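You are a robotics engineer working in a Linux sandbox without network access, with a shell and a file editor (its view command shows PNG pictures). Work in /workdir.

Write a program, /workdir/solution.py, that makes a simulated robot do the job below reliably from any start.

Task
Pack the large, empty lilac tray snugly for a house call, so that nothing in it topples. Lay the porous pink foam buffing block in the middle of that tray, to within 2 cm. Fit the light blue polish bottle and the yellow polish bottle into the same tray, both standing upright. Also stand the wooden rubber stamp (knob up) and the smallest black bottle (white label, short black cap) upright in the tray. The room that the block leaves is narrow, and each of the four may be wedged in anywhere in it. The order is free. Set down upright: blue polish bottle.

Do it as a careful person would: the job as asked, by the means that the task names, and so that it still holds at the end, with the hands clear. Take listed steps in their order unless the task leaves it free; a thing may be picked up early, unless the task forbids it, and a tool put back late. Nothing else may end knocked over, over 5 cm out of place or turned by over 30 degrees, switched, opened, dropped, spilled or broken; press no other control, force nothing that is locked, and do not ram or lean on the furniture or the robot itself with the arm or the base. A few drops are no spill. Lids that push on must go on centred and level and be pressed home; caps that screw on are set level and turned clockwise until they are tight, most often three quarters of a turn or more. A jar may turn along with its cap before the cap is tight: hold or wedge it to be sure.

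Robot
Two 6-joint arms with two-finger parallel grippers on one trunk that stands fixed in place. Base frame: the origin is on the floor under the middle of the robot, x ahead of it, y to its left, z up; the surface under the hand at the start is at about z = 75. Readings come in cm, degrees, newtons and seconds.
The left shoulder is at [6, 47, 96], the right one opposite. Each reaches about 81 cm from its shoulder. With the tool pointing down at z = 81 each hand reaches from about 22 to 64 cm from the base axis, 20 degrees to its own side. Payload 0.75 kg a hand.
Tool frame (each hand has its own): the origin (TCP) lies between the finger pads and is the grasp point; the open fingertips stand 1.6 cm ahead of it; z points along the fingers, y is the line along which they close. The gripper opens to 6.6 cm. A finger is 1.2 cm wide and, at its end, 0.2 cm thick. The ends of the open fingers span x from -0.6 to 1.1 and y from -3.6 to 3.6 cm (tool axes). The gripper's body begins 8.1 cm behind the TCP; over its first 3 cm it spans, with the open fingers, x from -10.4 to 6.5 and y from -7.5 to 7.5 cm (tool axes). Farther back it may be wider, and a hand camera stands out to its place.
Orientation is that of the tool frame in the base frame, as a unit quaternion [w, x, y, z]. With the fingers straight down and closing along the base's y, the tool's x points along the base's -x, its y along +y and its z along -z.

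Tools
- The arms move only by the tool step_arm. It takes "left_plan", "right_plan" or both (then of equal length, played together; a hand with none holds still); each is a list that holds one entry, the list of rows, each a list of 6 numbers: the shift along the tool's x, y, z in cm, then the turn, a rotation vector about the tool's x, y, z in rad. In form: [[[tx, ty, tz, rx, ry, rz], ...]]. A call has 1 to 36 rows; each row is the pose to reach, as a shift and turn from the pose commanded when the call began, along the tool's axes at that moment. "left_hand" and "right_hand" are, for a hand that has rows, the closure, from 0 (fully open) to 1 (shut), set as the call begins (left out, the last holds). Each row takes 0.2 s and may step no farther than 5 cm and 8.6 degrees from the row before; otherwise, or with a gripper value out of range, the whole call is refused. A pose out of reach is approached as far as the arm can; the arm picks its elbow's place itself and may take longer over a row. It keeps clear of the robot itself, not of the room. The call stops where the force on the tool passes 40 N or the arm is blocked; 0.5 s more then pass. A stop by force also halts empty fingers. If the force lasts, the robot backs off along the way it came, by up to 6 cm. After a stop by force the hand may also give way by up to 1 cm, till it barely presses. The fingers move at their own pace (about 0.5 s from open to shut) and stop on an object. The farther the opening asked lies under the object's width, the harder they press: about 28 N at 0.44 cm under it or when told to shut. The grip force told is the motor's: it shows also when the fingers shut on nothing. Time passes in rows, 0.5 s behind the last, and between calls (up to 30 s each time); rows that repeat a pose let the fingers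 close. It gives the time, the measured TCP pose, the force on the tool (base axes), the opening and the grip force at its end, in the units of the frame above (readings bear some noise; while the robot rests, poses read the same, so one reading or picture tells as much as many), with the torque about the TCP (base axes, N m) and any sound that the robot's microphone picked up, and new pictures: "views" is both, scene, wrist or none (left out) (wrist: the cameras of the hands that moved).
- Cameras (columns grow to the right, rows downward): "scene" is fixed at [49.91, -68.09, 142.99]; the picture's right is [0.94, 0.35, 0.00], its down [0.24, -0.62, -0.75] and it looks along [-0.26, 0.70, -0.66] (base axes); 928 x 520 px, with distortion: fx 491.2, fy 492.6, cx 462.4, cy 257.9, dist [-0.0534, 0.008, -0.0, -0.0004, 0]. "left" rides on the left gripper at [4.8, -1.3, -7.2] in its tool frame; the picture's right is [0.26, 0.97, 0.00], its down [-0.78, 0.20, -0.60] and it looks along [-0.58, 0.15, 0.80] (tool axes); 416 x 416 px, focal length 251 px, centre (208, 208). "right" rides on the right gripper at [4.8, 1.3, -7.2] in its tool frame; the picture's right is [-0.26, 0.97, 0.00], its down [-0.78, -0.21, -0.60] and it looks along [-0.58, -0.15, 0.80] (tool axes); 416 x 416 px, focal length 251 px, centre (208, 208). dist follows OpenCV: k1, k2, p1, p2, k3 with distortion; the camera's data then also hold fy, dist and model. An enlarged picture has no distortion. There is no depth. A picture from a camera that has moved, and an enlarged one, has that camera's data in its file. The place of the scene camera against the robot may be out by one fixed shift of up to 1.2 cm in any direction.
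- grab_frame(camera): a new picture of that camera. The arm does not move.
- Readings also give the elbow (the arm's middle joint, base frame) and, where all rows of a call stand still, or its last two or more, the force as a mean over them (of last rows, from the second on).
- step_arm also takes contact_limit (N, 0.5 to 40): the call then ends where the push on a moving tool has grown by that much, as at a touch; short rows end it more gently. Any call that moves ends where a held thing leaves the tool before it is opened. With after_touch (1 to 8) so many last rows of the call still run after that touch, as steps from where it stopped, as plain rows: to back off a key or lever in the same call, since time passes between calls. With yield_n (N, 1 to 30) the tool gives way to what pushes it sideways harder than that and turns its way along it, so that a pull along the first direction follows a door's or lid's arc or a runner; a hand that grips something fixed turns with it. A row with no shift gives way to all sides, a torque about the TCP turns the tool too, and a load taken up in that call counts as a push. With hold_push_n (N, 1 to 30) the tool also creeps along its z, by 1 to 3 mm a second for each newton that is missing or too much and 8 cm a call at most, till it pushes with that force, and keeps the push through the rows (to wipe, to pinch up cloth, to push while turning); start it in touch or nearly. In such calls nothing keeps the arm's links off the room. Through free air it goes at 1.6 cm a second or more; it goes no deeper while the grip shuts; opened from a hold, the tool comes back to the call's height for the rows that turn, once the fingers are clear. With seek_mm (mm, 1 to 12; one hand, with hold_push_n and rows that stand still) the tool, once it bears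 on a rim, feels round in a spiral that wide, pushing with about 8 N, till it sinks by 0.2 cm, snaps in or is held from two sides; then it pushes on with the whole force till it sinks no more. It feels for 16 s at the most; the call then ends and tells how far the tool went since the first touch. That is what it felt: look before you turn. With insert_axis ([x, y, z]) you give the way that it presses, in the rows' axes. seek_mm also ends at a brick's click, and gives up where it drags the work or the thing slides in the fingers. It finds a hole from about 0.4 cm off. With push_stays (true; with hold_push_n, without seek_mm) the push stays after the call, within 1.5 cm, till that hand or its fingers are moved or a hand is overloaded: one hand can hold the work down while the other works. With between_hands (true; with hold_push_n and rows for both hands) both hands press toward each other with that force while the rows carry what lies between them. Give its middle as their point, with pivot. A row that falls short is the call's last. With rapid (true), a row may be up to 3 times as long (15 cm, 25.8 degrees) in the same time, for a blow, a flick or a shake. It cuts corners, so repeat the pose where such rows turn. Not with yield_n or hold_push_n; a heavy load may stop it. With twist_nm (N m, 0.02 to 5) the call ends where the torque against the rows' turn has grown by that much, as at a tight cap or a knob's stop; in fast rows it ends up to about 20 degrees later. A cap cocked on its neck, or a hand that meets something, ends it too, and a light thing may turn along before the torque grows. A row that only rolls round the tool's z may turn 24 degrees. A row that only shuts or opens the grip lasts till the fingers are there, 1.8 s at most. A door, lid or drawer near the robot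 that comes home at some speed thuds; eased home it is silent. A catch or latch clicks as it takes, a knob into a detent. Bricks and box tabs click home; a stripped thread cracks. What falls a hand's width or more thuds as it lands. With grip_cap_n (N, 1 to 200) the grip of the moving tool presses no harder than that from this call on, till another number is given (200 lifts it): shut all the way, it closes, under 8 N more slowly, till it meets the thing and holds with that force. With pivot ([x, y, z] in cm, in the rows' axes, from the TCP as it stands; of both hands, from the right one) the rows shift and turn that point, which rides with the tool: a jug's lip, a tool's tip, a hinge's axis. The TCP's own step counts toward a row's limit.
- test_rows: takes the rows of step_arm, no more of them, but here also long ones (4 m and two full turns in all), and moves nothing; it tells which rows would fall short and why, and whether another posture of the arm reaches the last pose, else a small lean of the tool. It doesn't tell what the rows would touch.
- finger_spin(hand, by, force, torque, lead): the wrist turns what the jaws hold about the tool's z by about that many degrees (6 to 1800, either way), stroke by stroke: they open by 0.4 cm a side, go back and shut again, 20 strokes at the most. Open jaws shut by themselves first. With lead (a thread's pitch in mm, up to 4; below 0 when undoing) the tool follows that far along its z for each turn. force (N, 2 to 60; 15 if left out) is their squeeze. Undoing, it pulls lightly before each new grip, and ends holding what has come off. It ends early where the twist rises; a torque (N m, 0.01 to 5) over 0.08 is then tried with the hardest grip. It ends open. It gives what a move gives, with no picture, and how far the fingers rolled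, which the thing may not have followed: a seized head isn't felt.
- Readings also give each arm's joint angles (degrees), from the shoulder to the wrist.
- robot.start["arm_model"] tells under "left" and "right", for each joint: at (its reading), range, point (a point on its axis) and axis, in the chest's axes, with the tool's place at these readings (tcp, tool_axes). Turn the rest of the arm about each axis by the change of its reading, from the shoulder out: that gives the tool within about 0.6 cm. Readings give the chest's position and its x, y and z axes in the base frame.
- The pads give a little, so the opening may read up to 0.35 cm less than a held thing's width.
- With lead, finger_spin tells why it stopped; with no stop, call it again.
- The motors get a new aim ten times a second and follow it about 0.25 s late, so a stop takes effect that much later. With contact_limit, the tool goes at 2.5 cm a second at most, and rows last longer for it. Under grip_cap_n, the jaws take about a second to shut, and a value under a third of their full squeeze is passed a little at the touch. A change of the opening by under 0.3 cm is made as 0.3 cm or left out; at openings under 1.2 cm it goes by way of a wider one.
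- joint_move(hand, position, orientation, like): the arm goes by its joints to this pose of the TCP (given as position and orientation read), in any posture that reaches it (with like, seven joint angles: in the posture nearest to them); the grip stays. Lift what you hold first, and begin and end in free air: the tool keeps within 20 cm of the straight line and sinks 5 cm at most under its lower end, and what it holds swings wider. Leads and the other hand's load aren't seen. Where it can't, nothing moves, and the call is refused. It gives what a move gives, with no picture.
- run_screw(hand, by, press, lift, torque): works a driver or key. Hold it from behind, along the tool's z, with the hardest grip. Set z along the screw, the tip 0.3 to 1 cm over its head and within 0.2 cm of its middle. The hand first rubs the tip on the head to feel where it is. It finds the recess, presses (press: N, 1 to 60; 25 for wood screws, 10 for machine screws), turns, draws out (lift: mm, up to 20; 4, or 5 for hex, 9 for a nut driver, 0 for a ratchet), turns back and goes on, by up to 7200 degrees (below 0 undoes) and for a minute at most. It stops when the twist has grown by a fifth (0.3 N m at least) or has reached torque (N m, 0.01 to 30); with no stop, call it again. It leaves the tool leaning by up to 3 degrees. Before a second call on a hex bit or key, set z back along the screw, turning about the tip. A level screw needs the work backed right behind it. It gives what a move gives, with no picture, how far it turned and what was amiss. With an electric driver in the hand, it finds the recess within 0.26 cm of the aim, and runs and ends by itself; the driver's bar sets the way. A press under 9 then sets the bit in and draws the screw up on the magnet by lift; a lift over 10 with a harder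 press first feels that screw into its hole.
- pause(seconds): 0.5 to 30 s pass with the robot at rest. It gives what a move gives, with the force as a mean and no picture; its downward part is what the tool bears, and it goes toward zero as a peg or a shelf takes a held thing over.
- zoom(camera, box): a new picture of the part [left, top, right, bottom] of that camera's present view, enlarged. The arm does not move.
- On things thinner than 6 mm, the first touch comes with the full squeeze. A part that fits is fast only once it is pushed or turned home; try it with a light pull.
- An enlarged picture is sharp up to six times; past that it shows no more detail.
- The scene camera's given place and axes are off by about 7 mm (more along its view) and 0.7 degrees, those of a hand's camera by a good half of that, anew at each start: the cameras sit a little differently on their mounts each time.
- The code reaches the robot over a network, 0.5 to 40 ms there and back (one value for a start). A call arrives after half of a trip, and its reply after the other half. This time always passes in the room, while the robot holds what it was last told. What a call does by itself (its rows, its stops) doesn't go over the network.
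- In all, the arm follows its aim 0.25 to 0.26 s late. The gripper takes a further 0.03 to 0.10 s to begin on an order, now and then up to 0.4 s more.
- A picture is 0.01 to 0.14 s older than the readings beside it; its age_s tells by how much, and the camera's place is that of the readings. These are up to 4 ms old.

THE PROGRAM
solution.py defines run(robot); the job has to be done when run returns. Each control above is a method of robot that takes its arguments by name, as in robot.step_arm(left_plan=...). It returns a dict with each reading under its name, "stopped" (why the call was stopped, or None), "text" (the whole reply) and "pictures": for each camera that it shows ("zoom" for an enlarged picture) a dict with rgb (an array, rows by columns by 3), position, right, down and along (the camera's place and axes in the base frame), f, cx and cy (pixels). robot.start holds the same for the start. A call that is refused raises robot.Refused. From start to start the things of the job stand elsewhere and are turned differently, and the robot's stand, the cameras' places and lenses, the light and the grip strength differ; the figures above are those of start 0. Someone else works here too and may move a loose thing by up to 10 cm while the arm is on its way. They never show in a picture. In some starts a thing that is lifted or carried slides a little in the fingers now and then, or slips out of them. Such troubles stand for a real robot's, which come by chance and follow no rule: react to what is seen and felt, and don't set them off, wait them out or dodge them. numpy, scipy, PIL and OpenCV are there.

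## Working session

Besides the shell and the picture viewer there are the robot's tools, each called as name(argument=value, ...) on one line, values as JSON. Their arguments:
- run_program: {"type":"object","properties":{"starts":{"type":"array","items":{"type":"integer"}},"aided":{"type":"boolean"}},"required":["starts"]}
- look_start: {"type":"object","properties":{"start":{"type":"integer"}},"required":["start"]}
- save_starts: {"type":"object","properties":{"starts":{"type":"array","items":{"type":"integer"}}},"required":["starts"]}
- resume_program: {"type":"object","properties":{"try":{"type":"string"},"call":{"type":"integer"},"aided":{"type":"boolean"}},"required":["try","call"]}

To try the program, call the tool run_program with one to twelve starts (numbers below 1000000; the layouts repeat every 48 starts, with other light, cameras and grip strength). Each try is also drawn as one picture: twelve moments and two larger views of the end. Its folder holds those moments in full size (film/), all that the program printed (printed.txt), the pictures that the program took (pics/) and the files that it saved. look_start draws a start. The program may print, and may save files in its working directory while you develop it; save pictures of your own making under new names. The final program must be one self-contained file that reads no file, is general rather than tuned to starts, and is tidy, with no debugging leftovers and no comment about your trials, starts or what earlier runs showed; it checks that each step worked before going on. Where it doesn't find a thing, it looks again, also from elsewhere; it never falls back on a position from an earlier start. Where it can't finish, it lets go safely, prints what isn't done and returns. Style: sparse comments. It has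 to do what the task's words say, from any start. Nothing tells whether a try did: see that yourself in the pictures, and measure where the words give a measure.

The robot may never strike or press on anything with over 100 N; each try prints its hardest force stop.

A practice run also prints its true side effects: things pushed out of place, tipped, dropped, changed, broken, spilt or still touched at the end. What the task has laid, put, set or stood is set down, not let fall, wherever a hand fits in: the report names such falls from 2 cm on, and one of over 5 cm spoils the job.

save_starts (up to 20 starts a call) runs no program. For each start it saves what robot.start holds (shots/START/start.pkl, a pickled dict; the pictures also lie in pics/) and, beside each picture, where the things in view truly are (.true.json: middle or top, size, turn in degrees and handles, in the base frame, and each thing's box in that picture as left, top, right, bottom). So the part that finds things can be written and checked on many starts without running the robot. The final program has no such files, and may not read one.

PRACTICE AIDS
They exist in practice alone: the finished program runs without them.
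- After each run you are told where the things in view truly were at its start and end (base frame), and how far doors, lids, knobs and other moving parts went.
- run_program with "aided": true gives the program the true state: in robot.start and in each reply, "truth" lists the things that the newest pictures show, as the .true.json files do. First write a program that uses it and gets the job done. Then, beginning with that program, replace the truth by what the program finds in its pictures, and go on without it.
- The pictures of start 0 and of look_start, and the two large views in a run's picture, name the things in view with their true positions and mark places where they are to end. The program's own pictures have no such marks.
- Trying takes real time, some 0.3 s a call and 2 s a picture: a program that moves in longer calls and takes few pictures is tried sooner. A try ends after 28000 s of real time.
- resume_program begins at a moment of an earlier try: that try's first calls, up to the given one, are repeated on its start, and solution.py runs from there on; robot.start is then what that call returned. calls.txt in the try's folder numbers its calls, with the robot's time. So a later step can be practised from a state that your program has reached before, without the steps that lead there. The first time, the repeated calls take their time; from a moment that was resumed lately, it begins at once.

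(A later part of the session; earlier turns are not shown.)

View /tmp/m1.png

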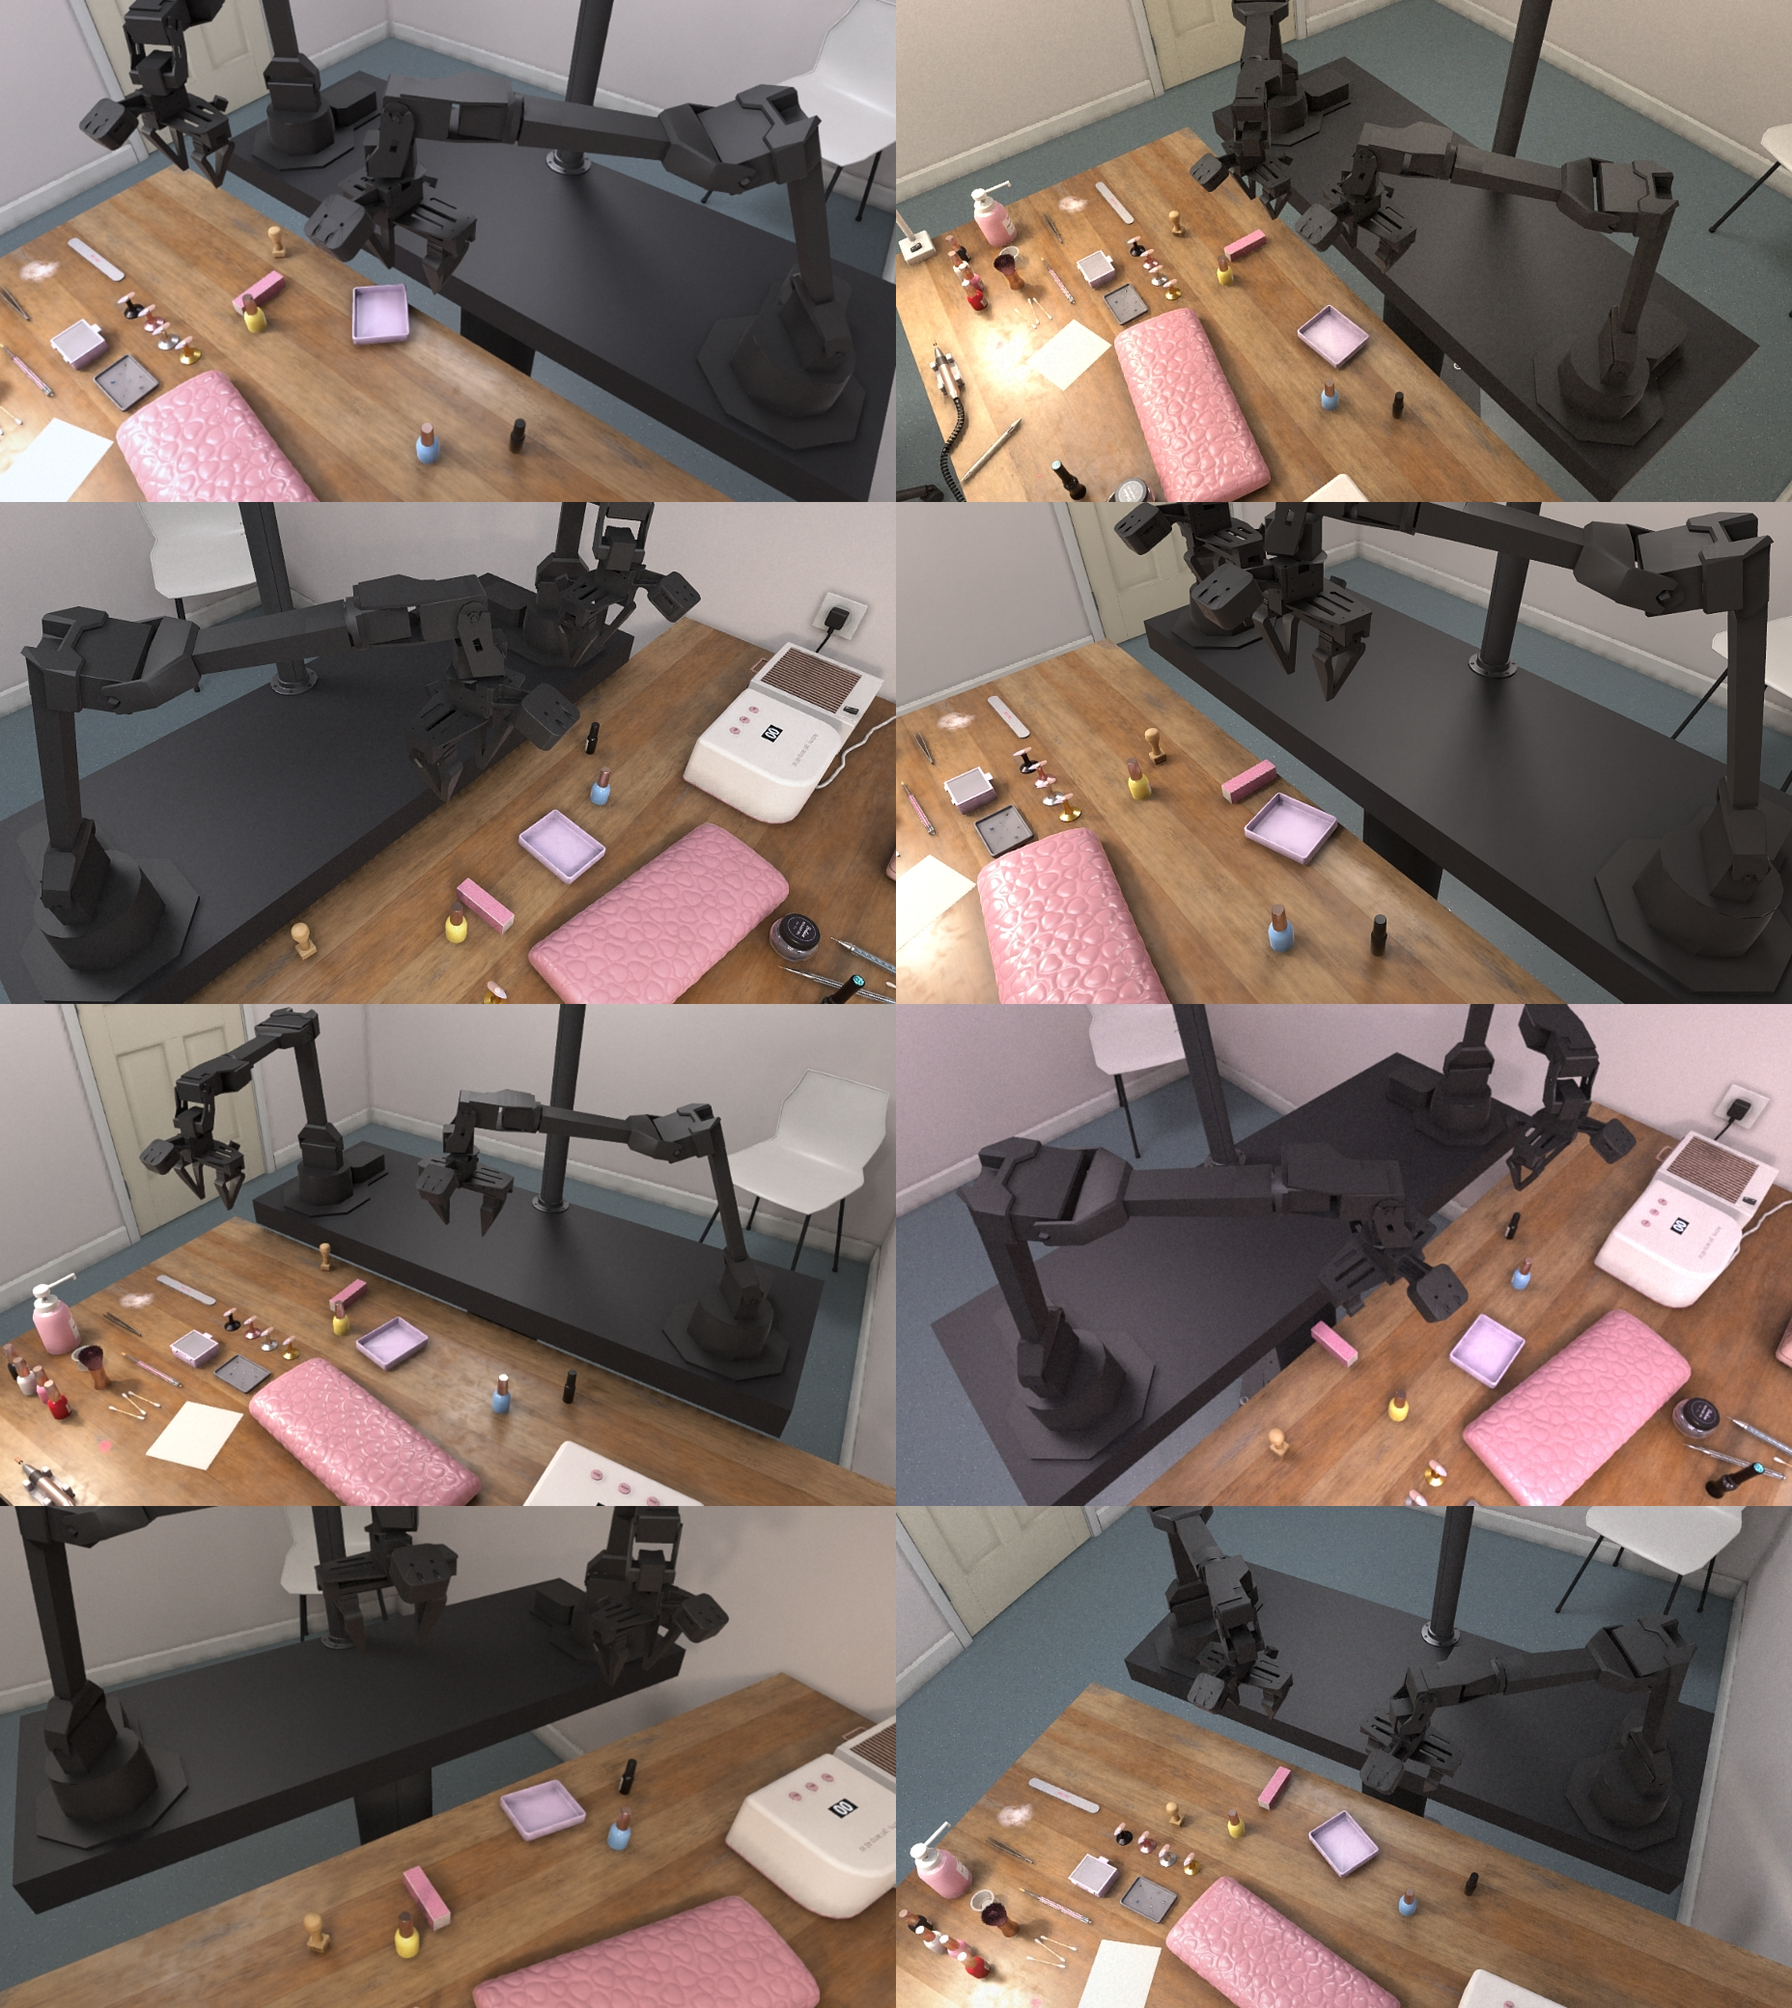

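```bash
cd /workdir; python3 -c "
import json
for s in [8,12]:
  for t in json.load(open(f'shots/{s}/pics/000_scene.true.json'))['things']:
    if 'tray' in t['name'] : print(s,t)
  print([t['name'] for t in json.load(open(f'shots/{s}/pics/000_scene.true.json'))['things']])
"
cat > solution.py <<'E'
import numpy as np, pickle
def run(robot):
    s=robot.start
    print(s.keys()); print(str(s['truth'])[:1500])
    T=s['truth']
    print([m for m in dir(robot) if not m.startswith('_')])
    import json
    for n,box in [('sky',[535,200,585,250]),('lemon',[490,325,540,375]),('primer',[512,175,556,219]),('stamp',[385,435,435,485]),('tray',[463,206,543,286]),('block',[450,285,520,355])]:
        r=robot.zoom(camera='scene',box=box)
        p=r['pictures']['zoom']
        print(n,r['time'] if 'time' in r else None,{k:(v.shape if k=='rgb' else v) for k,v in p.items()})
    print(r['text'],r.keys())
    r=robot.zoom(camera='left',box=[100,0,300,200]); p=r['pictures']['zoom']
    print({k:(v.shape if k=='rgb' else v) for k,v in p.items()})
    r=robot.zoom(camera='left',box=[0,0,416,416]); p=r['pictures']['zoom']
    print({k:(v.shape if k=='rgb' else v) for k,v in p.items()})
    r=robot.zoom(camera='left',box=[0,0,416,200]); p=r['pictures']['zoom']
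    print({k:(v.shape if k=='rgb' else v) for k,v in p.items()})
    r=robot.zoom(camera='scene',box=[0,0,928,520]); p=r['pictures']['zoom']
    print({k:(v.shape if k=='rgb' else v) for k,v in p.items()})
    r=robot.grab_frame(camera='left'); print(r['text'],r.keys())
    r=robot.step_arm(left_plan=[[[0,0,2,0,0,0],[0,0,4,0,0,0],[0,0,4,0,0,0]]],left_hand=0.7,views='wrist'); print(r['text'],r.keys())
    r=robot.pause(seconds=1); print(r['text'],r.keys())
E
```

```text
8 {'name': 'swab tray', 'top': [26.1, -8.2, 75.4], 'size': [10.4, 8.4], 'yaw': 43.0}
['buffing block', 'swab tray', 'primer bottle', 'rubber stamp', 'sky polish bottle', 'lemon polish bottle', 'lemon brush cap', 'sky brush cap', 'primer brush cap', 'practice nail', 'practice nail', 'practice nail', 'gold nail stand', 'silver nail stand', 'practice nail', 'pink nail stand']
12 {'name': 'swab tray', 'top': [32.9, -7.0, 75.4], 'size': [10.4, 8.4], 'yaw': -12.0}
['buffing block', 'swab tray', 'primer bottle', 'rubber stamp', 'sky polish bottle', 'lemon polish bottle', 'practice nail', 'practice nail', 'practice nail', 'black nail stand', 'sky brush cap', 'pink nail stand', 'rhinestone box lid', 'practice nail', 'silver nail stand', 'rhinestone box']
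```

run_program(starts=[0], aided=true)

```text
start 0: the program ran to its end; ended at 3 s after 13 calls; force stops 0; side effects: none; picture: runs/003_start0/film.png
truly, at the start (base frame, cm): buffing block middle [32.1, -11.0, 76.2], turned 0.0 degrees; swab tray top [29.3, 10.2, 75.4], turned -139.0 degrees; primer bottle middle [32.0, 27.0, 77.4], turned -90.0 degrees; rubber stamp middle [31.4, -41.0, 78.3], turned 47.0 degrees; sky polish bottle middle [40.0, 18.0, 77.4], turned -90.0 degrees; lemon polish bottle middle [40.0, -18.0, 77.4], turned -90.0 degrees; sky brush cap middle [40.0, 18.0, 78.9], turned -90.0 degrees; primer brush cap middle [32.0, 27.0, 78.7], turned -90.0 degrees; lemon brush cap middle [40.0, -18.0, 78.9], turned -90.0 degrees; swab tray middle [29.3, 10.2, 75.9], turned -139.0 degrees; practice nail middle [50.5, -21.5, 78.6], turned 0.0 degrees; ninety second button middle [52.0, 39.0, 85.0], slid to -0.0 (shut 0.0, open 0.2); gold nail stand middle [50.5, -21.5, 76.8], turned 0.0 degrees; practice nail middle [51.1, -26.7, 78.6], turned 0.0 degrees; sixty second button middle [52.0, 43.0, 85.0], slid to -0.0 (shut 0.0, open 0.2); practice nail middle [50.5, -31.9, 78.6], turned 0.0 degrees
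truly, at the end (base frame, cm): buffing block middle [32.1, -11.0, 76.2], turned 0.0 degrees; swab tray top [29.3, 10.2, 75.4], turned -139.0 degrees; primer bottle middle [32.0, 27.0, 77.4], turned -90.0 degrees; rubber stamp middle [31.4, -41.0, 78.3], turned 47.0 degrees; sky polish bottle middle [40.0, 18.0, 77.4], turned -90.0 degrees; lemon polish bottle middle [40.0, -18.0, 77.4], turned -90.0 degrees; sky brush cap middle [40.0, 18.0, 78.9], turned -90.0 degrees; primer brush cap middle [32.0, 27.0, 78.7], turned -90.0 degrees; swab tray middle [29.3, 10.2, 75.9], turned -139.0 degrees; lemon brush cap middle [40.0, -18.0, 78.9], turned -90.0 degrees; ninety second button middle [52.0, 39.0, 85.0], slid to -0.0 (shut 0.0, open 0.2); practice nail middle [50.5, -21.5, 78.6], turned 0.0 degrees; sixty second button middle [52.0, 43.0, 85.0], slid to -0.0 (shut 0.0, open 0.2); gold nail stand middle [50.5, -21.5, 76.8], turned 0.0 degrees; practice nail middle [51.1, -26.7, 78.6], turned 0.0 degrees; thirty second button middle [52.0, 47.0, 85.0], slid to -0.0 (shut 0.0, open 0.2)
truly, parts that move: ninety second button slides from 0 (shut) to 2 (open) mm: -0 at the start, -0 to -0 on the way, -0 at the end; sixty second button slides from 0 (shut) to 2 (open) mm: -0 at the start, -0 to -0 on the way, -0 at the end; thirty second button slides from 0 (shut) to 2 (open) mm: -0 at the start, -0 to -0 on the way, -0 at the end
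y': 256.9, 'age_s': 0.129, 'rgb': (518, 928, 3)}
taken dict_keys(['stopped', 'text', 'taken', 'truth', 'pictures'])
time: 1.3
left_position: [31.13, 16.84, 104.69]
left_orientation: [-0.006, 0.0, 1.0, 0.009]
left_contact_force: [6.6, -8.2, 4.6]
left_torque: [0.19, 0.28, 0.0]
left_width: 1.97
left_finger_force: 0.0
left_joint angles: [50.2, 7.3, 0.0, 83.4, -0.1, 90.6, 50.1]
left_elbow: [12.21, 39.51, 125.0]
right_position: [27.03, -10.46, 107.38]
right_orientation: [-0.003, -0.001, 1.0, -0.004]
right_contact_force: [0.8, 2.9, 2.2]
right_torque: [-0.43, 0.16, 0.0]
right_width: 6.6
right_finger_force: 0.0
right_joint angles: [60.1, 13.0, 0.0, 70.3, 0.1, 97.2, 59.9]
right_elbow: [12.3, -36.1, 123.9]
left joints allow a turn about the tool's z of: [220.0, -120.0]
chest position: [-0.01, 0.01, 95.98]
chest axes: [[1.0, 0.0, 0.0], [0.0, 1.0, 0.0], [0.0, 0.0, 1.0]] dict_keys(['stopped', 'text', 'time', 'left_position', 'left_orientation', 'left_contact_force', 'left_torque', 'left_width', 'left_finger_force', 'left_joint angles', 'left_elbow', 'right_position', 'right_orientation', 'right_contact_force', 'right_torque', 'right_width', 'right_finger_force', 'right_joint angles', 'right_elbow', "left joints allow a turn about the tool's z of", 'chest position', 'chest axes', 'truth', 'pictures'])
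time: 2.8
left_position: [31.13, 16.85, 104.69]
left_orientation: [-0.006, 0.0, 1.0, 0.009]
left_contact_force: [5.4, -5.4, 2.4]
left_mean force: [5.5, -6.17, 2.81]
left_torque: [0.15, 0.24, -0.01]
left_width: 1.97
left_finger_force: 0.1
left_joint angles: [50.2, 7.3, 0.0, 83.4, -0.1, 90.6, 50.1]
left_elbow: [12.21, 39.51, 125.0]
right_position: [27.04, -10.46, 107.38]
right_orientation: [-0.003, -0.001, 1.0, -0.004]
right_contact_force: [0.4, 2.3, 2.8]
right_mean force: [0.87, 2.5, 2.69]
right_torque: [-0.41, 0.1, -0.02]
right_width: 6.6
right_finger_force: 0.0
right_joint angles: [60.1, 13.0, 0.0, 70.3, 0.1, 97.2, 59.9]
right_elbow: [12.3, -36.1, 123.9]
chest position: [-0.01, 0.01, 95.98]
chest axes: [[1.0, 0.0, 0.0], [0.0, 1.0, 0.0], [0.0, 0.0, 1.0]] dict_keys(['stopped', 'text', 'time', 'left_position', 'left_orientation', 'left_contact_force', 'left_mean force', 'left_torque', 'left_width', 'left_finger_force', 'left_joint angles', 'left_elbow', 'right_position', 'right_orientation', 'right_contact_force', 'right_mean force', 'right_torque', 'right_width', 'right_finger_force', 'right_joint angles', 'right_elbow', 'chest position', 'chest axes', 'truth', 'pictures'])
```

```bash
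cd /workdir; head -c 5200 runs/003_start0/printed.txt | cut -c1-600; ls runs/003_start0 runs/003_start0/pics; cat runs/003_start0/calls.txt | head -20
python3 - <<'E'
from PIL import Image
import glob
fs=sorted(glob.glob('/workdir/runs/003_start0/pics/*zoom*.png'))
im=Image.new('RGB',(1500,1000))
for i,f in enumerate(fs[:6]):
    a=Image.open(f); print(f,a.size); a.thumbnail((500,500)); im.paste(a,((i%3)*500,(i//3)*500))
im.save('/tmp/a.png')
E
```

```text
dict_keys(['stopped', 'text', 'time', 'left_position', 'left_orientation', 'left_contact_force', 'left_torque', 'left_width', 'left_finger_force', 'left_joint angles', 'left_elbow', 'right_position', 'right_orientation', 'right_contact_force', 'right_torque', 'right_width', 'right_finger_force', 'right_joint angles', 'right_elbow', 'chest position', 'chest axes', 'truth', 'pictures', 'arm_model'])
[{'name': 'buffing block', 'centre': [32.1, -11.0, 76.2], 'size': [9.0, 2.5, 2.5], 'yaw': 0.0, 'tilt': 0, 'foot_top_z': [75.0, 77.5]}, {'name': 'swab tray', 'top': [29.3, 10.2, 75.4], 'size': [10.4, 8.4], 'yaw': -139.0}, {'name': 'primer bottle', 'centre': [32.0, 27.0, 77.4], 'size': [2.0, 2.0, 4.9], 'yaw': -90.0, 'tilt': 0, 'foot_top_z': [75.0, 79.9]}, {'name': 'rubber stamp', 'centre': [31.4, -41.0, 78.3], 'size': [2.4, 2.4, 6.6], 'yaw': 47.0, 'tilt': 0, 'foot_top_z': [75.0, 81.6], 'handles': [[31.4, -41.0, 80.4]]}, {'name': 'sky polish bottle', 'centre': [40.0, 18.0, 77.4], 'size': [3.0, 3.
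['Refused', 'start']
sky None {'position': array([ 49.91, -68.09, 142.99]), 'right': array([0.9353, 0.3537, 0.    ]), 'down': array([ 0.2352, -0.622 , -0.7469]), 'along': array([-0.2642,  0.6986, -0.6649]), 'f': 5084.8, 'cx': -549.3, 'cy': 600.1, 'age_s': 0.112, 'rgb': (518, 928, 3)}
lemon None {'position': array([ 49.91, -68.09, 142.99]), 'right': array([0.9353, 0.3537, 0.    ]), 'down': array([ 0.2352, -0.622 , -0.7469]), 'along': array([-0.2642,  0.6986, -0.6649]), 'f': 5067.4, 'cx': -81.1, 'cy': -691.3, 'age_s': 0.122, 'rgb': (518, 928, 3)}
primer None {'position': array([ 49.91, -68.09, 142.99]), 'right': array([0.9353, 0.3537, 0.    ]), 'down': array([ 0.2352, -0.622 , -0.7469]), 'along': array([-0.2642,  0.6986, -0.6649]), 'f': 5767.4, 'cx': -379.2, 'cy': 974.1, 'age_s': 0.118, 'rgb': (518, 928, 3)}
stamp None {'position': array([ 49.91, -68.09, 142.99]), 'right': array([0.9353, 0.3537, 0.    ]), 'down': array([ 0.2352, -0.622 , -0.7469]), 'along': array([-0.2642,  0.6986, -0.6649]), 'f': 4949.0, 'cx': 997.4, 'cy': -1791.5, 'age_s': 0.138, 'rgb': (518, 928, 3)}
tray None {'position': array([ 49.91, -68.09, 142.99]), 'right': array([0.9353, 0.3537, 0.    ]), 'down': array([ 0.2352, -0.622 , -0.7469]), 'along': array([-0.2642,  0.6986, -0.6649]), 'f': 3184.2, 'cx': 200.2, 'cy': 336.2, 'age_s': 0.125, 'rgb': (518, 928, 3)}
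block None {'position': array([ 49.91, -68.09, 142.99]), 'right': array([0.9353, 0.3537, 0.    ]), 'down': array([ 0.2352, -0.622 , -0.7469]), 'along': array([-0.2642,  0.6986, -0.6649]), 'f': 3637.4, 'cx': 296.0, 'cy': -200.5, 'age_s': 0.112, 'rgb': (518, 928, 3)}
7.41 times; it has an f, cx and cy of its own dict_keys(['stopped', 'text', '7.41 times; it has an f, cx and cy of its own', 'truth', 'pictures'])
{'position': array([ 26.32,  15.55, 116.38]), 'right': array([-0.2567,  0.9665,  0.0121]), 'down': array([0.7798, 0.1997, 0.5934]), 'along': array([ 0.571 ,  0.1618, -0.8049]), 'f': 522.4, 'cx': 224.6, 'cy': 432.6, 'age_s': 0.138, 'rgb': (416, 416, 3)}
{'position': array([ 26.32,  15.55, 116.38]), 'right': array([-0.2567,  0.9665,  0.0122]), 'down': array([0.7798, 0.1997, 0.5934]), 'along': array([ 0.571 ,  0.1618, -0.8049]), 'f': 251.2, 'cx': 208.0, 'cy': 208.0, 'age_s': 0.125, 'rgb': (416, 416, 3)}
{'position': array([ 26.32,  15.55, 116.38]), 'right': array([-0.2567,  0.9665,  0.0122]), 'down': array([0.7798, 0.1997, 0.5934]), 'along': array([ 0.571 ,  0.1618, -0.8049]), 'f': 251.2, 'cx': 208.0, 'cy': 208.0, 'age_s': 0.125, 'rgb': (416, 416, 3)}
{'position': array([ 49.91, -68.09, 142.99]), 'right': array([0.9353, 0.3537, 0.    ]), 'down': array([ 0.2352, -0.622 , -0.7469]), 'along': array([-0.2642,  0.6986, -0.6649]), 'f': 462.8, 'cx': 461.5, 'cy': 256.9, 'age_s': 0.129, 'rgb': (518, 928, 3)}
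taken dict_keys(['stopped', 'text', 'taken', 'truth', 'pictures'])
time: 1.3
left_position: [31.13, 16.84, 104.69]
left_orientation: [-0.006, 0.0, 1.0, 0.009]
left_contact_force: [6.6, -8.2, 4.6]
left_torque: [0.19, 0.28, 0.0]
left_width: 1.97
left_finger_force: 0.0
left_joint angles: [50.2, 7.3, 0.0, 83.4, -0.1, 90.6, 50.1]
left_elbow: [12.21, 39.51, 125.0]
right_position: [27.03, -10.46, 107.38]
right_orientation: [-0.003, -0.001, 1.0, -0.004]
right_contact_force: [0.8, 2.9, 2.2]
right_torque: [-0.43, 0.16, 0.0]
righ
runs/003_start0:
calls.txt
film
film.png
pics
printed.txt
solution.py

runs/003_start0/pics:
000_left.json
000_left.png
000_right.json
000_right.png
000_scene.json
000_scene.png
001_zoom.json
001_zoom.png
002_zoom.json
002_zoom.png
003_zoom.json
003_zoom.png
004_zoom.json
004_zoom.png
005_zoom.json
005_zoom.png
006_zoom.json
006_zoom.png
007_zoom.json
007_zoom.png
008_zoom.json
008_zoom.png
009_zoom.json
009_zoom.png
010_zoom.json
010_zoom.png
011_left.json
011_left.png
012_left.json
012_left.png
1 0.0 s zoom
2 0.0 s zoom
3 0.1 s zoom
4 0.1 s zoom
5 0.1 s zoom
6 0.1 s zoom
7 0.1 s zoom
8 0.2 s zoom
9 0.2 s zoom
10 0.2 s zoom
11 0.2 s grab_frame
12 1.3 s step_arm
13 2.8 s pause
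/workdir/runs/003_start0/pics/001_zoom.png (928, 518)
/workdir/runs/003_start0/pics/002_zoom.png (928, 518)
/workdir/runs/003_start0/pics/003_zoom.png (928, 518)
/workdir/runs/003_start0/pics/004_zoom.png (928, 518)
/workdir/runs/003_start0/pics/005_zoom.png (928, 518)
/workdir/runs/003_start0/pics/006_zoom.png (928, 518)
```

View /tmp/a.png

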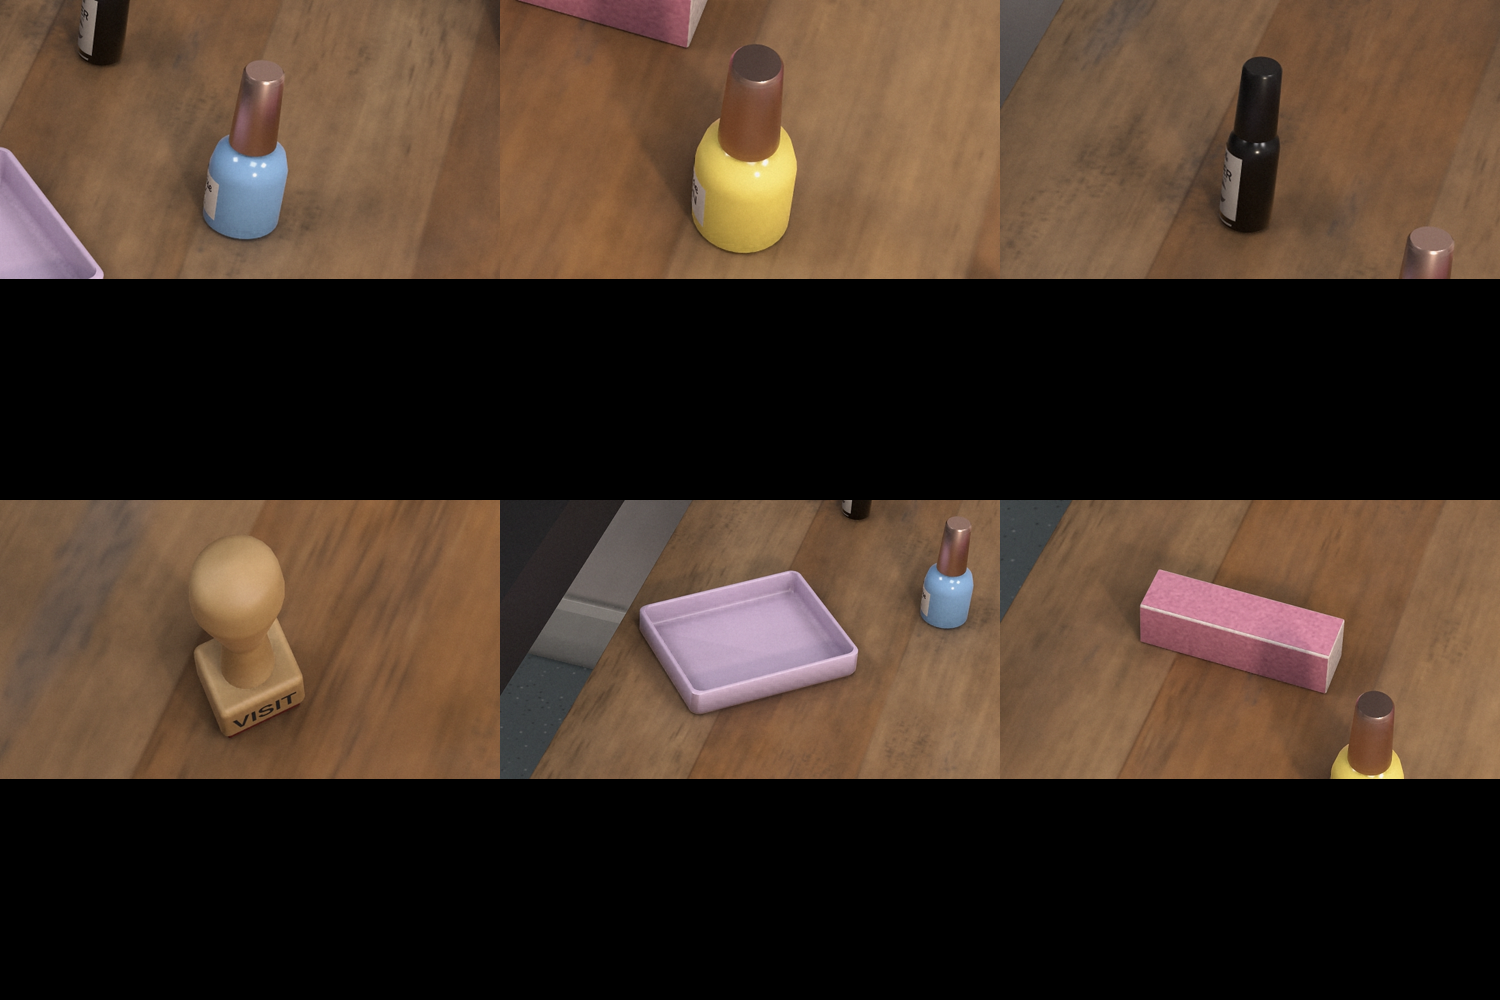

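```bash
mkdir -p /workdir/dev; cd /workdir; cat > dev/base.py <<'E'
import numpy as np, pickle
from scipy.spatial.transform import Rotation as Rot
def quat(q): return Rot.from_quat([q[1],q[2],q[3],q[0]]).as_matrix()
def rv(v): return Rot.from_rotvec(v).as_matrix()
def lg(R): return Rot.from_matrix(R).as_rotvec()
def down(yaw,tilt=0):
    return rv([0,0,np.radians(yaw)])@rv([0,np.pi-np.radians(tilt),0])
LOG=[]
class Arm:
    def __init__(s,robot,side):
        s.r=robot;s.side=side;s.last=robot.start
        s.p=np.array(robot.start[side+'_position']);s.R=quat(robot.start[side+'_orientation'])
    def read(s): return np.array(s.last[s.side+'_position']),quat(s.last[s.side+'_orientation'])
    def go(s,p=None,R=None,step=3,hold=1,grip=None,tag='',**k):
        p=s.p if p is None else np.array(p,float);R=s.R if R is None else R
        d=s.R.T@(p-s.p);w=lg(s.R.T@R)
        n=int(max(1,np.ceil(np.linalg.norm(d)/step),np.ceil(np.linalg.norm(w)/0.14)))
        rows=[list(np.r_[d,w]*min(1,(i+1)/n)) for i in range(n+hold)]
        if grip is not None:k[s.side+'_hand']=grip
        r=s.r.step_arm(**{s.side+'_plan':[rows]},**k)
        s.p,s.R=p,R;s.last=r
        LOG.append(dict(kind='go',side=s.side,tag=tag,p=p,R=R,r={a:b for a,b in r.items() if a!='pictures'}))
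        if r['stopped']:print('STOP',tag,r['stopped'])
        return r
    def settle(s,p,R,n=2,**k):
        s.go(p,R,**k)
        for i in range(n):
            q,Q=s.read()
            s.go(s.p+(p-q),R@Q.T@s.R,tag='settle')
    def pic(s,tag,box=None,cam=None):
        cam=cam or s.side
        r=s.r.grab_frame(camera=cam) if box is None else s.r.zoom(camera=cam,box=box)
        LOG.append(dict(kind='pic',side=s.side,cam=cam,tag=tag,pic=list(r['pictures'].values())[0],truth=r.get('truth'),r={a:b for a,b in s.last.items() if a!='pictures'}))
        return r
def truth(r,name):
    for t in r['truth']:
        if t['name']==name and 'centre' in t:return t
def save(robot):
    pickle.dump(dict(log=LOG,start=robot.start),open('log.pkl','wb'))
E
cat dev/base.py > solution.py; cat >> solution.py <<'E'
def run(robot):
    try: main(robot)
    finally: save(robot)
def main(robot):
    L=Arm(robot,'left');R=Arm(robot,'right');S=robot.start
    tr=np.array(truth(S,'swab tray')['centre'])
    for z,yaw in [(95,0),(88,0),(83,0),(83,-50),(83,40)]:
        L.settle([tr[0],tr[1],z],down(yaw),n=1);L.pic(f'tray{z}_{yaw}')
    L.go([tr[0],tr[1],86],down(0))
    for ax in range(3):
        for d in [.2]*6+[-.2]*10+[.2]*4:
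            L.go(L.p+np.eye(3)[ax]*d,tag=f'small{ax}')
    for A,name,zg in [(L,'sky polish bottle',81.2),(L,'primer bottle',80.9),(R,'lemon polish bottle',81.2),(R,'rubber stamp',80.4),(R,'buffing block',77.2)]:
        c=np.array(truth(S,name)['centre'])
        A.go([*A.p[:2],92],down(0),grip=0)
        A.settle([c[0],c[1],zg+8],down(0),n=1);A.pic(name+' above')
        A.settle([c[0],c[1],zg],down(0),n=2);A.pic(name+' at')
        r=A.go(grip=1,hold=4,grip_cap_n=15,tag='close');print(name,r[A.side+'_width'],r[A.side+'_finger_force'],A.read()[0])
        r=A.pic(name+' shut');print(truth(r,name))
        p0=A.p.copy()
        A.go(p0+[0,0,3]);r=A.pic(name+' lifted');print(A.read()[0],truth(r,name),truth(r,name.split()[0]+' brush cap'))
        A.go(p0+[0,0,0.0],step=1);r=A.pic(name+' down');print(A.read()[0],truth(r,name))
        A.go(grip=0.4,hold=3);A.go(p0+[0,0,9])
E
```

```text
(no output)
```

run_program(starts=[0], aided=true)

```text
start 0: the program ran to its end; ended at 155 s after 156 calls; force stops 0; side effects: none; picture: runs/004_start0/film.png
truly, at the start (base frame, cm): buffing block middle [32.1, -11.0, 76.2], turned 0.0 degrees; swab tray top [29.3, 10.2, 75.4], turned -139.0 degrees; primer bottle middle [32.0, 27.0, 77.4], turned -90.0 degrees; rubber stamp middle [31.4, -41.0, 78.3], turned 47.0 degrees; sky polish bottle middle [40.0, 18.0, 77.4], turned -90.0 degrees; lemon polish bottle middle [40.0, -18.0, 77.4], turned -90.0 degrees; sky brush cap middle [40.0, 18.0, 78.9], turned -90.0 degrees; primer brush cap middle [32.0, 27.0, 78.7], turned -90.0 degrees; lemon brush cap middle [40.0, -18.0, 78.9], turned -90.0 degrees; swab tray middle [29.3, 10.2, 75.9], turned -139.0 degrees; practice nail middle [50.5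, -21.5, 78.6], turned 0.0 degrees; ninety second button middle [52.0, 39.0, 85.0], slid to -0.0 (shut 0.0, open 0.2); gold nail stand middle [50.5, -21.5, 76.8], turned 0.0 degrees; practice nail middle [51.1, -26.7, 78.6], turned 0.0 degrees; sixty second button middle [52.0, 43.0, 85.0], slid to -0.0 (shut 0.0, open 0.2); practice nail middle [50.5, -31.9, 78.6], turned 0.0 degrees
truly, at the end (base frame, cm): buffing block middle [32.0, -11.1, 76.2], turned 2.0 degrees; primer bottle middle [32.0, 26.9, 77.4], turned -90.0 degrees; rubber stamp middle [31.5, -41.0, 78.3], turned 47.0 degrees; sky polish bottle middle [40.2, 17.9, 77.4], turned -90.0 degrees; lemon polish bottle middle [40.0, -17.9, 77.4], turned -90.0 degrees; primer brush cap middle [32.0, 26.9, 78.7], turned -90.0 degrees; lemon brush cap middle [40.0, -17.9, 78.9], turned -90.0 degrees; sky brush cap middle [40.2, 17.9, 78.9], turned -90.0 degrees; practice nail middle [50.5, -21.5, 78.6], turned 0.0 degrees; swab tray middle [29.3, 10.2, 75.9], turned -139.0 degrees; gold nail stand middle [50.5, -21.5, 76.8], turned 0.0 degrees; ninety second button middle [52.0, 39.0, 85.0], slid to -0.0 (shut 0.0, open 0.2); practice nail middle [51.1, -26.7, 78.6], turned 0.0 degrees; silver nail stand middle [51.1, -26.7, 76.8], turned 0.0 degrees; sixty second button middle [52.0, 43.0, 85.0], slid to -0.0 (shut 0.0, open 0.2); practice nail middle [50.5, -31.9, 78.6], turned 0.0 degrees
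truly, parts that move: ninety second button slides from 0 (shut) to 2 (open) mm: -0 at the start, -0 to -0 on the way, -0 at the end; sixty second button slides from 0 (shut) to 2 (open) mm: -0 at the start, -0 to -0 on the way, -0 at the end; thirty second button slides from 0 (shut) to 2 (open) mm: -0 at the start, -0 to -0 on the way, -0 at the end
polish bottle', 'centre': [40.2, 18.0, 77.8], 'size': [3.0, 3.0, 4.8], 'yaw': -90.0, 'tilt': 2, 'foot_top_z': [75.3, 80.2]}
primer bottle 1.58 13.5 [31.9  27.08 80.71]
{'name': 'primer bottle', 'centre': [32.0, 27.0, 77.5], 'size': [2.0, 2.0, 4.9], 'yaw': -90.0, 'tilt': 1, 'foot_top_z': [75.0, 79.9]}
[31.3  27.53 82.61] {'name': 'primer bottle', 'centre': [31.3, 27.6, 79.4], 'size': [2.0, 2.0, 4.9], 'yaw': -90.0, 'tilt': 1, 'foot_top_z': [76.9, 81.8]} {'name': 'primer brush cap', 'centre': [31.3, 27.6, 80.6], 'size': [1.6, 1.6, 6.2], 'yaw': -90.0, 'tilt': 1, 'foot_top_z': [77.5, 83.7]}
[31.89 27.03 80.71] {'name': 'primer bottle', 'centre': [32.0, 27.0, 77.5], 'size': [2.0, 2.0, 4.9], 'yaw': -90.0, 'tilt': 1, 'foot_top_z': [75.0, 80.0]}
lemon polish bottle 1.8 13.8 [ 39.97 -18.05  81.  ]
{'name': 'lemon polish bottle', 'centre': [40.0, -17.9, 77.4], 'size': [3.0, 3.0, 4.8], 'yaw': -90.0, 'tilt': 1, 'foot_top_z': [75.0, 79.9]}
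[ 39.19 -18.63  81.91] {'name': 'lemon polish bottle', 'centre': [39.2, -18.7, 78.3], 'size': [3.0, 3.0, 4.8], 'yaw': -90.0, 'tilt': 3, 'foot_top_z': [75.8, 80.8]} {'name': 'lemon brush cap', 'centre': [39.2, -18.6, 79.8], 'size': [1.9, 1.8, 6.6], 'yaw': -90.0, 'tilt': 3, 'foot_top_z': [76.5, 83.2]}
[ 39.9  -17.97  81.1 ] {'name': 'lemon polish bottle', 'centre': [40.0, -17.9, 77.5], 'size': [3.0, 3.0, 4.8], 'yaw': -90.0, 'tilt': 1, 'foot_top_z': [75.1, 79.9]}
rubber stamp 1.94 13.9 [ 31.33 -41.    80.31]
{'name': 'rubber stamp', 'centre': [31.4, -40.9, 78.3], 'size': [2.4, 2.4, 6.6], 'yaw': 47.0, 'tilt': 1, 'foot_top_z': [75.0, 81.7], 'handles': [[31.4, -40.9, 80.4]]}
[ 30.49 -41.2   82.35] {'name': 'rubber stamp', 'centre': [30.5, -41.3, 80.4], 'size': [2.4, 2.4, 6.6], 'yaw': 47.0, 'tilt': 2, 'foot_top_z': [77.0, 83.7], 'handles': [[30.6, -41.2, 82.5]]} None
[ 31.39 -40.97  80.45] {'name': 'rubber stamp', 'centre': [31.5, -40.9, 78.5], 'size': [2.4, 2.4, 6.6], 'yaw': 47.0, 'tilt': 1, 'foot_top_z': [75.1, 81.8], 'handles': [[31.5, -40.9, 80.6]]}
buffing block 1.85 12.9 [ 31.99 -11.17  76.97]
{'name': 'buffing block', 'centre': [32.1, -10.9, 76.3], 'size': [9.0, 2.5, 2.5], 'yaw': 2.0, 'tilt': 1, 'foot_top_z': [75.0, 77.6]}
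[ 31.5  -11.85  78.13] {'name': 'buffing block', 'centre': [31.6, -11.7, 77.4], 'size': [9.0, 2.5, 2.5], 'yaw': 2.0, 'tilt': 3, 'foot_top_z': [76.1, 78.8]} None
[ 31.95 -11.22  77.13] {'name': 'buffing block', 'centre': [32.0, -11.0, 76.4], 'size': [9.0, 2.5, 2.5], 'yaw': 2.0, 'tilt': 1, 'foot_top_z': [75.1, 77.7]}
```

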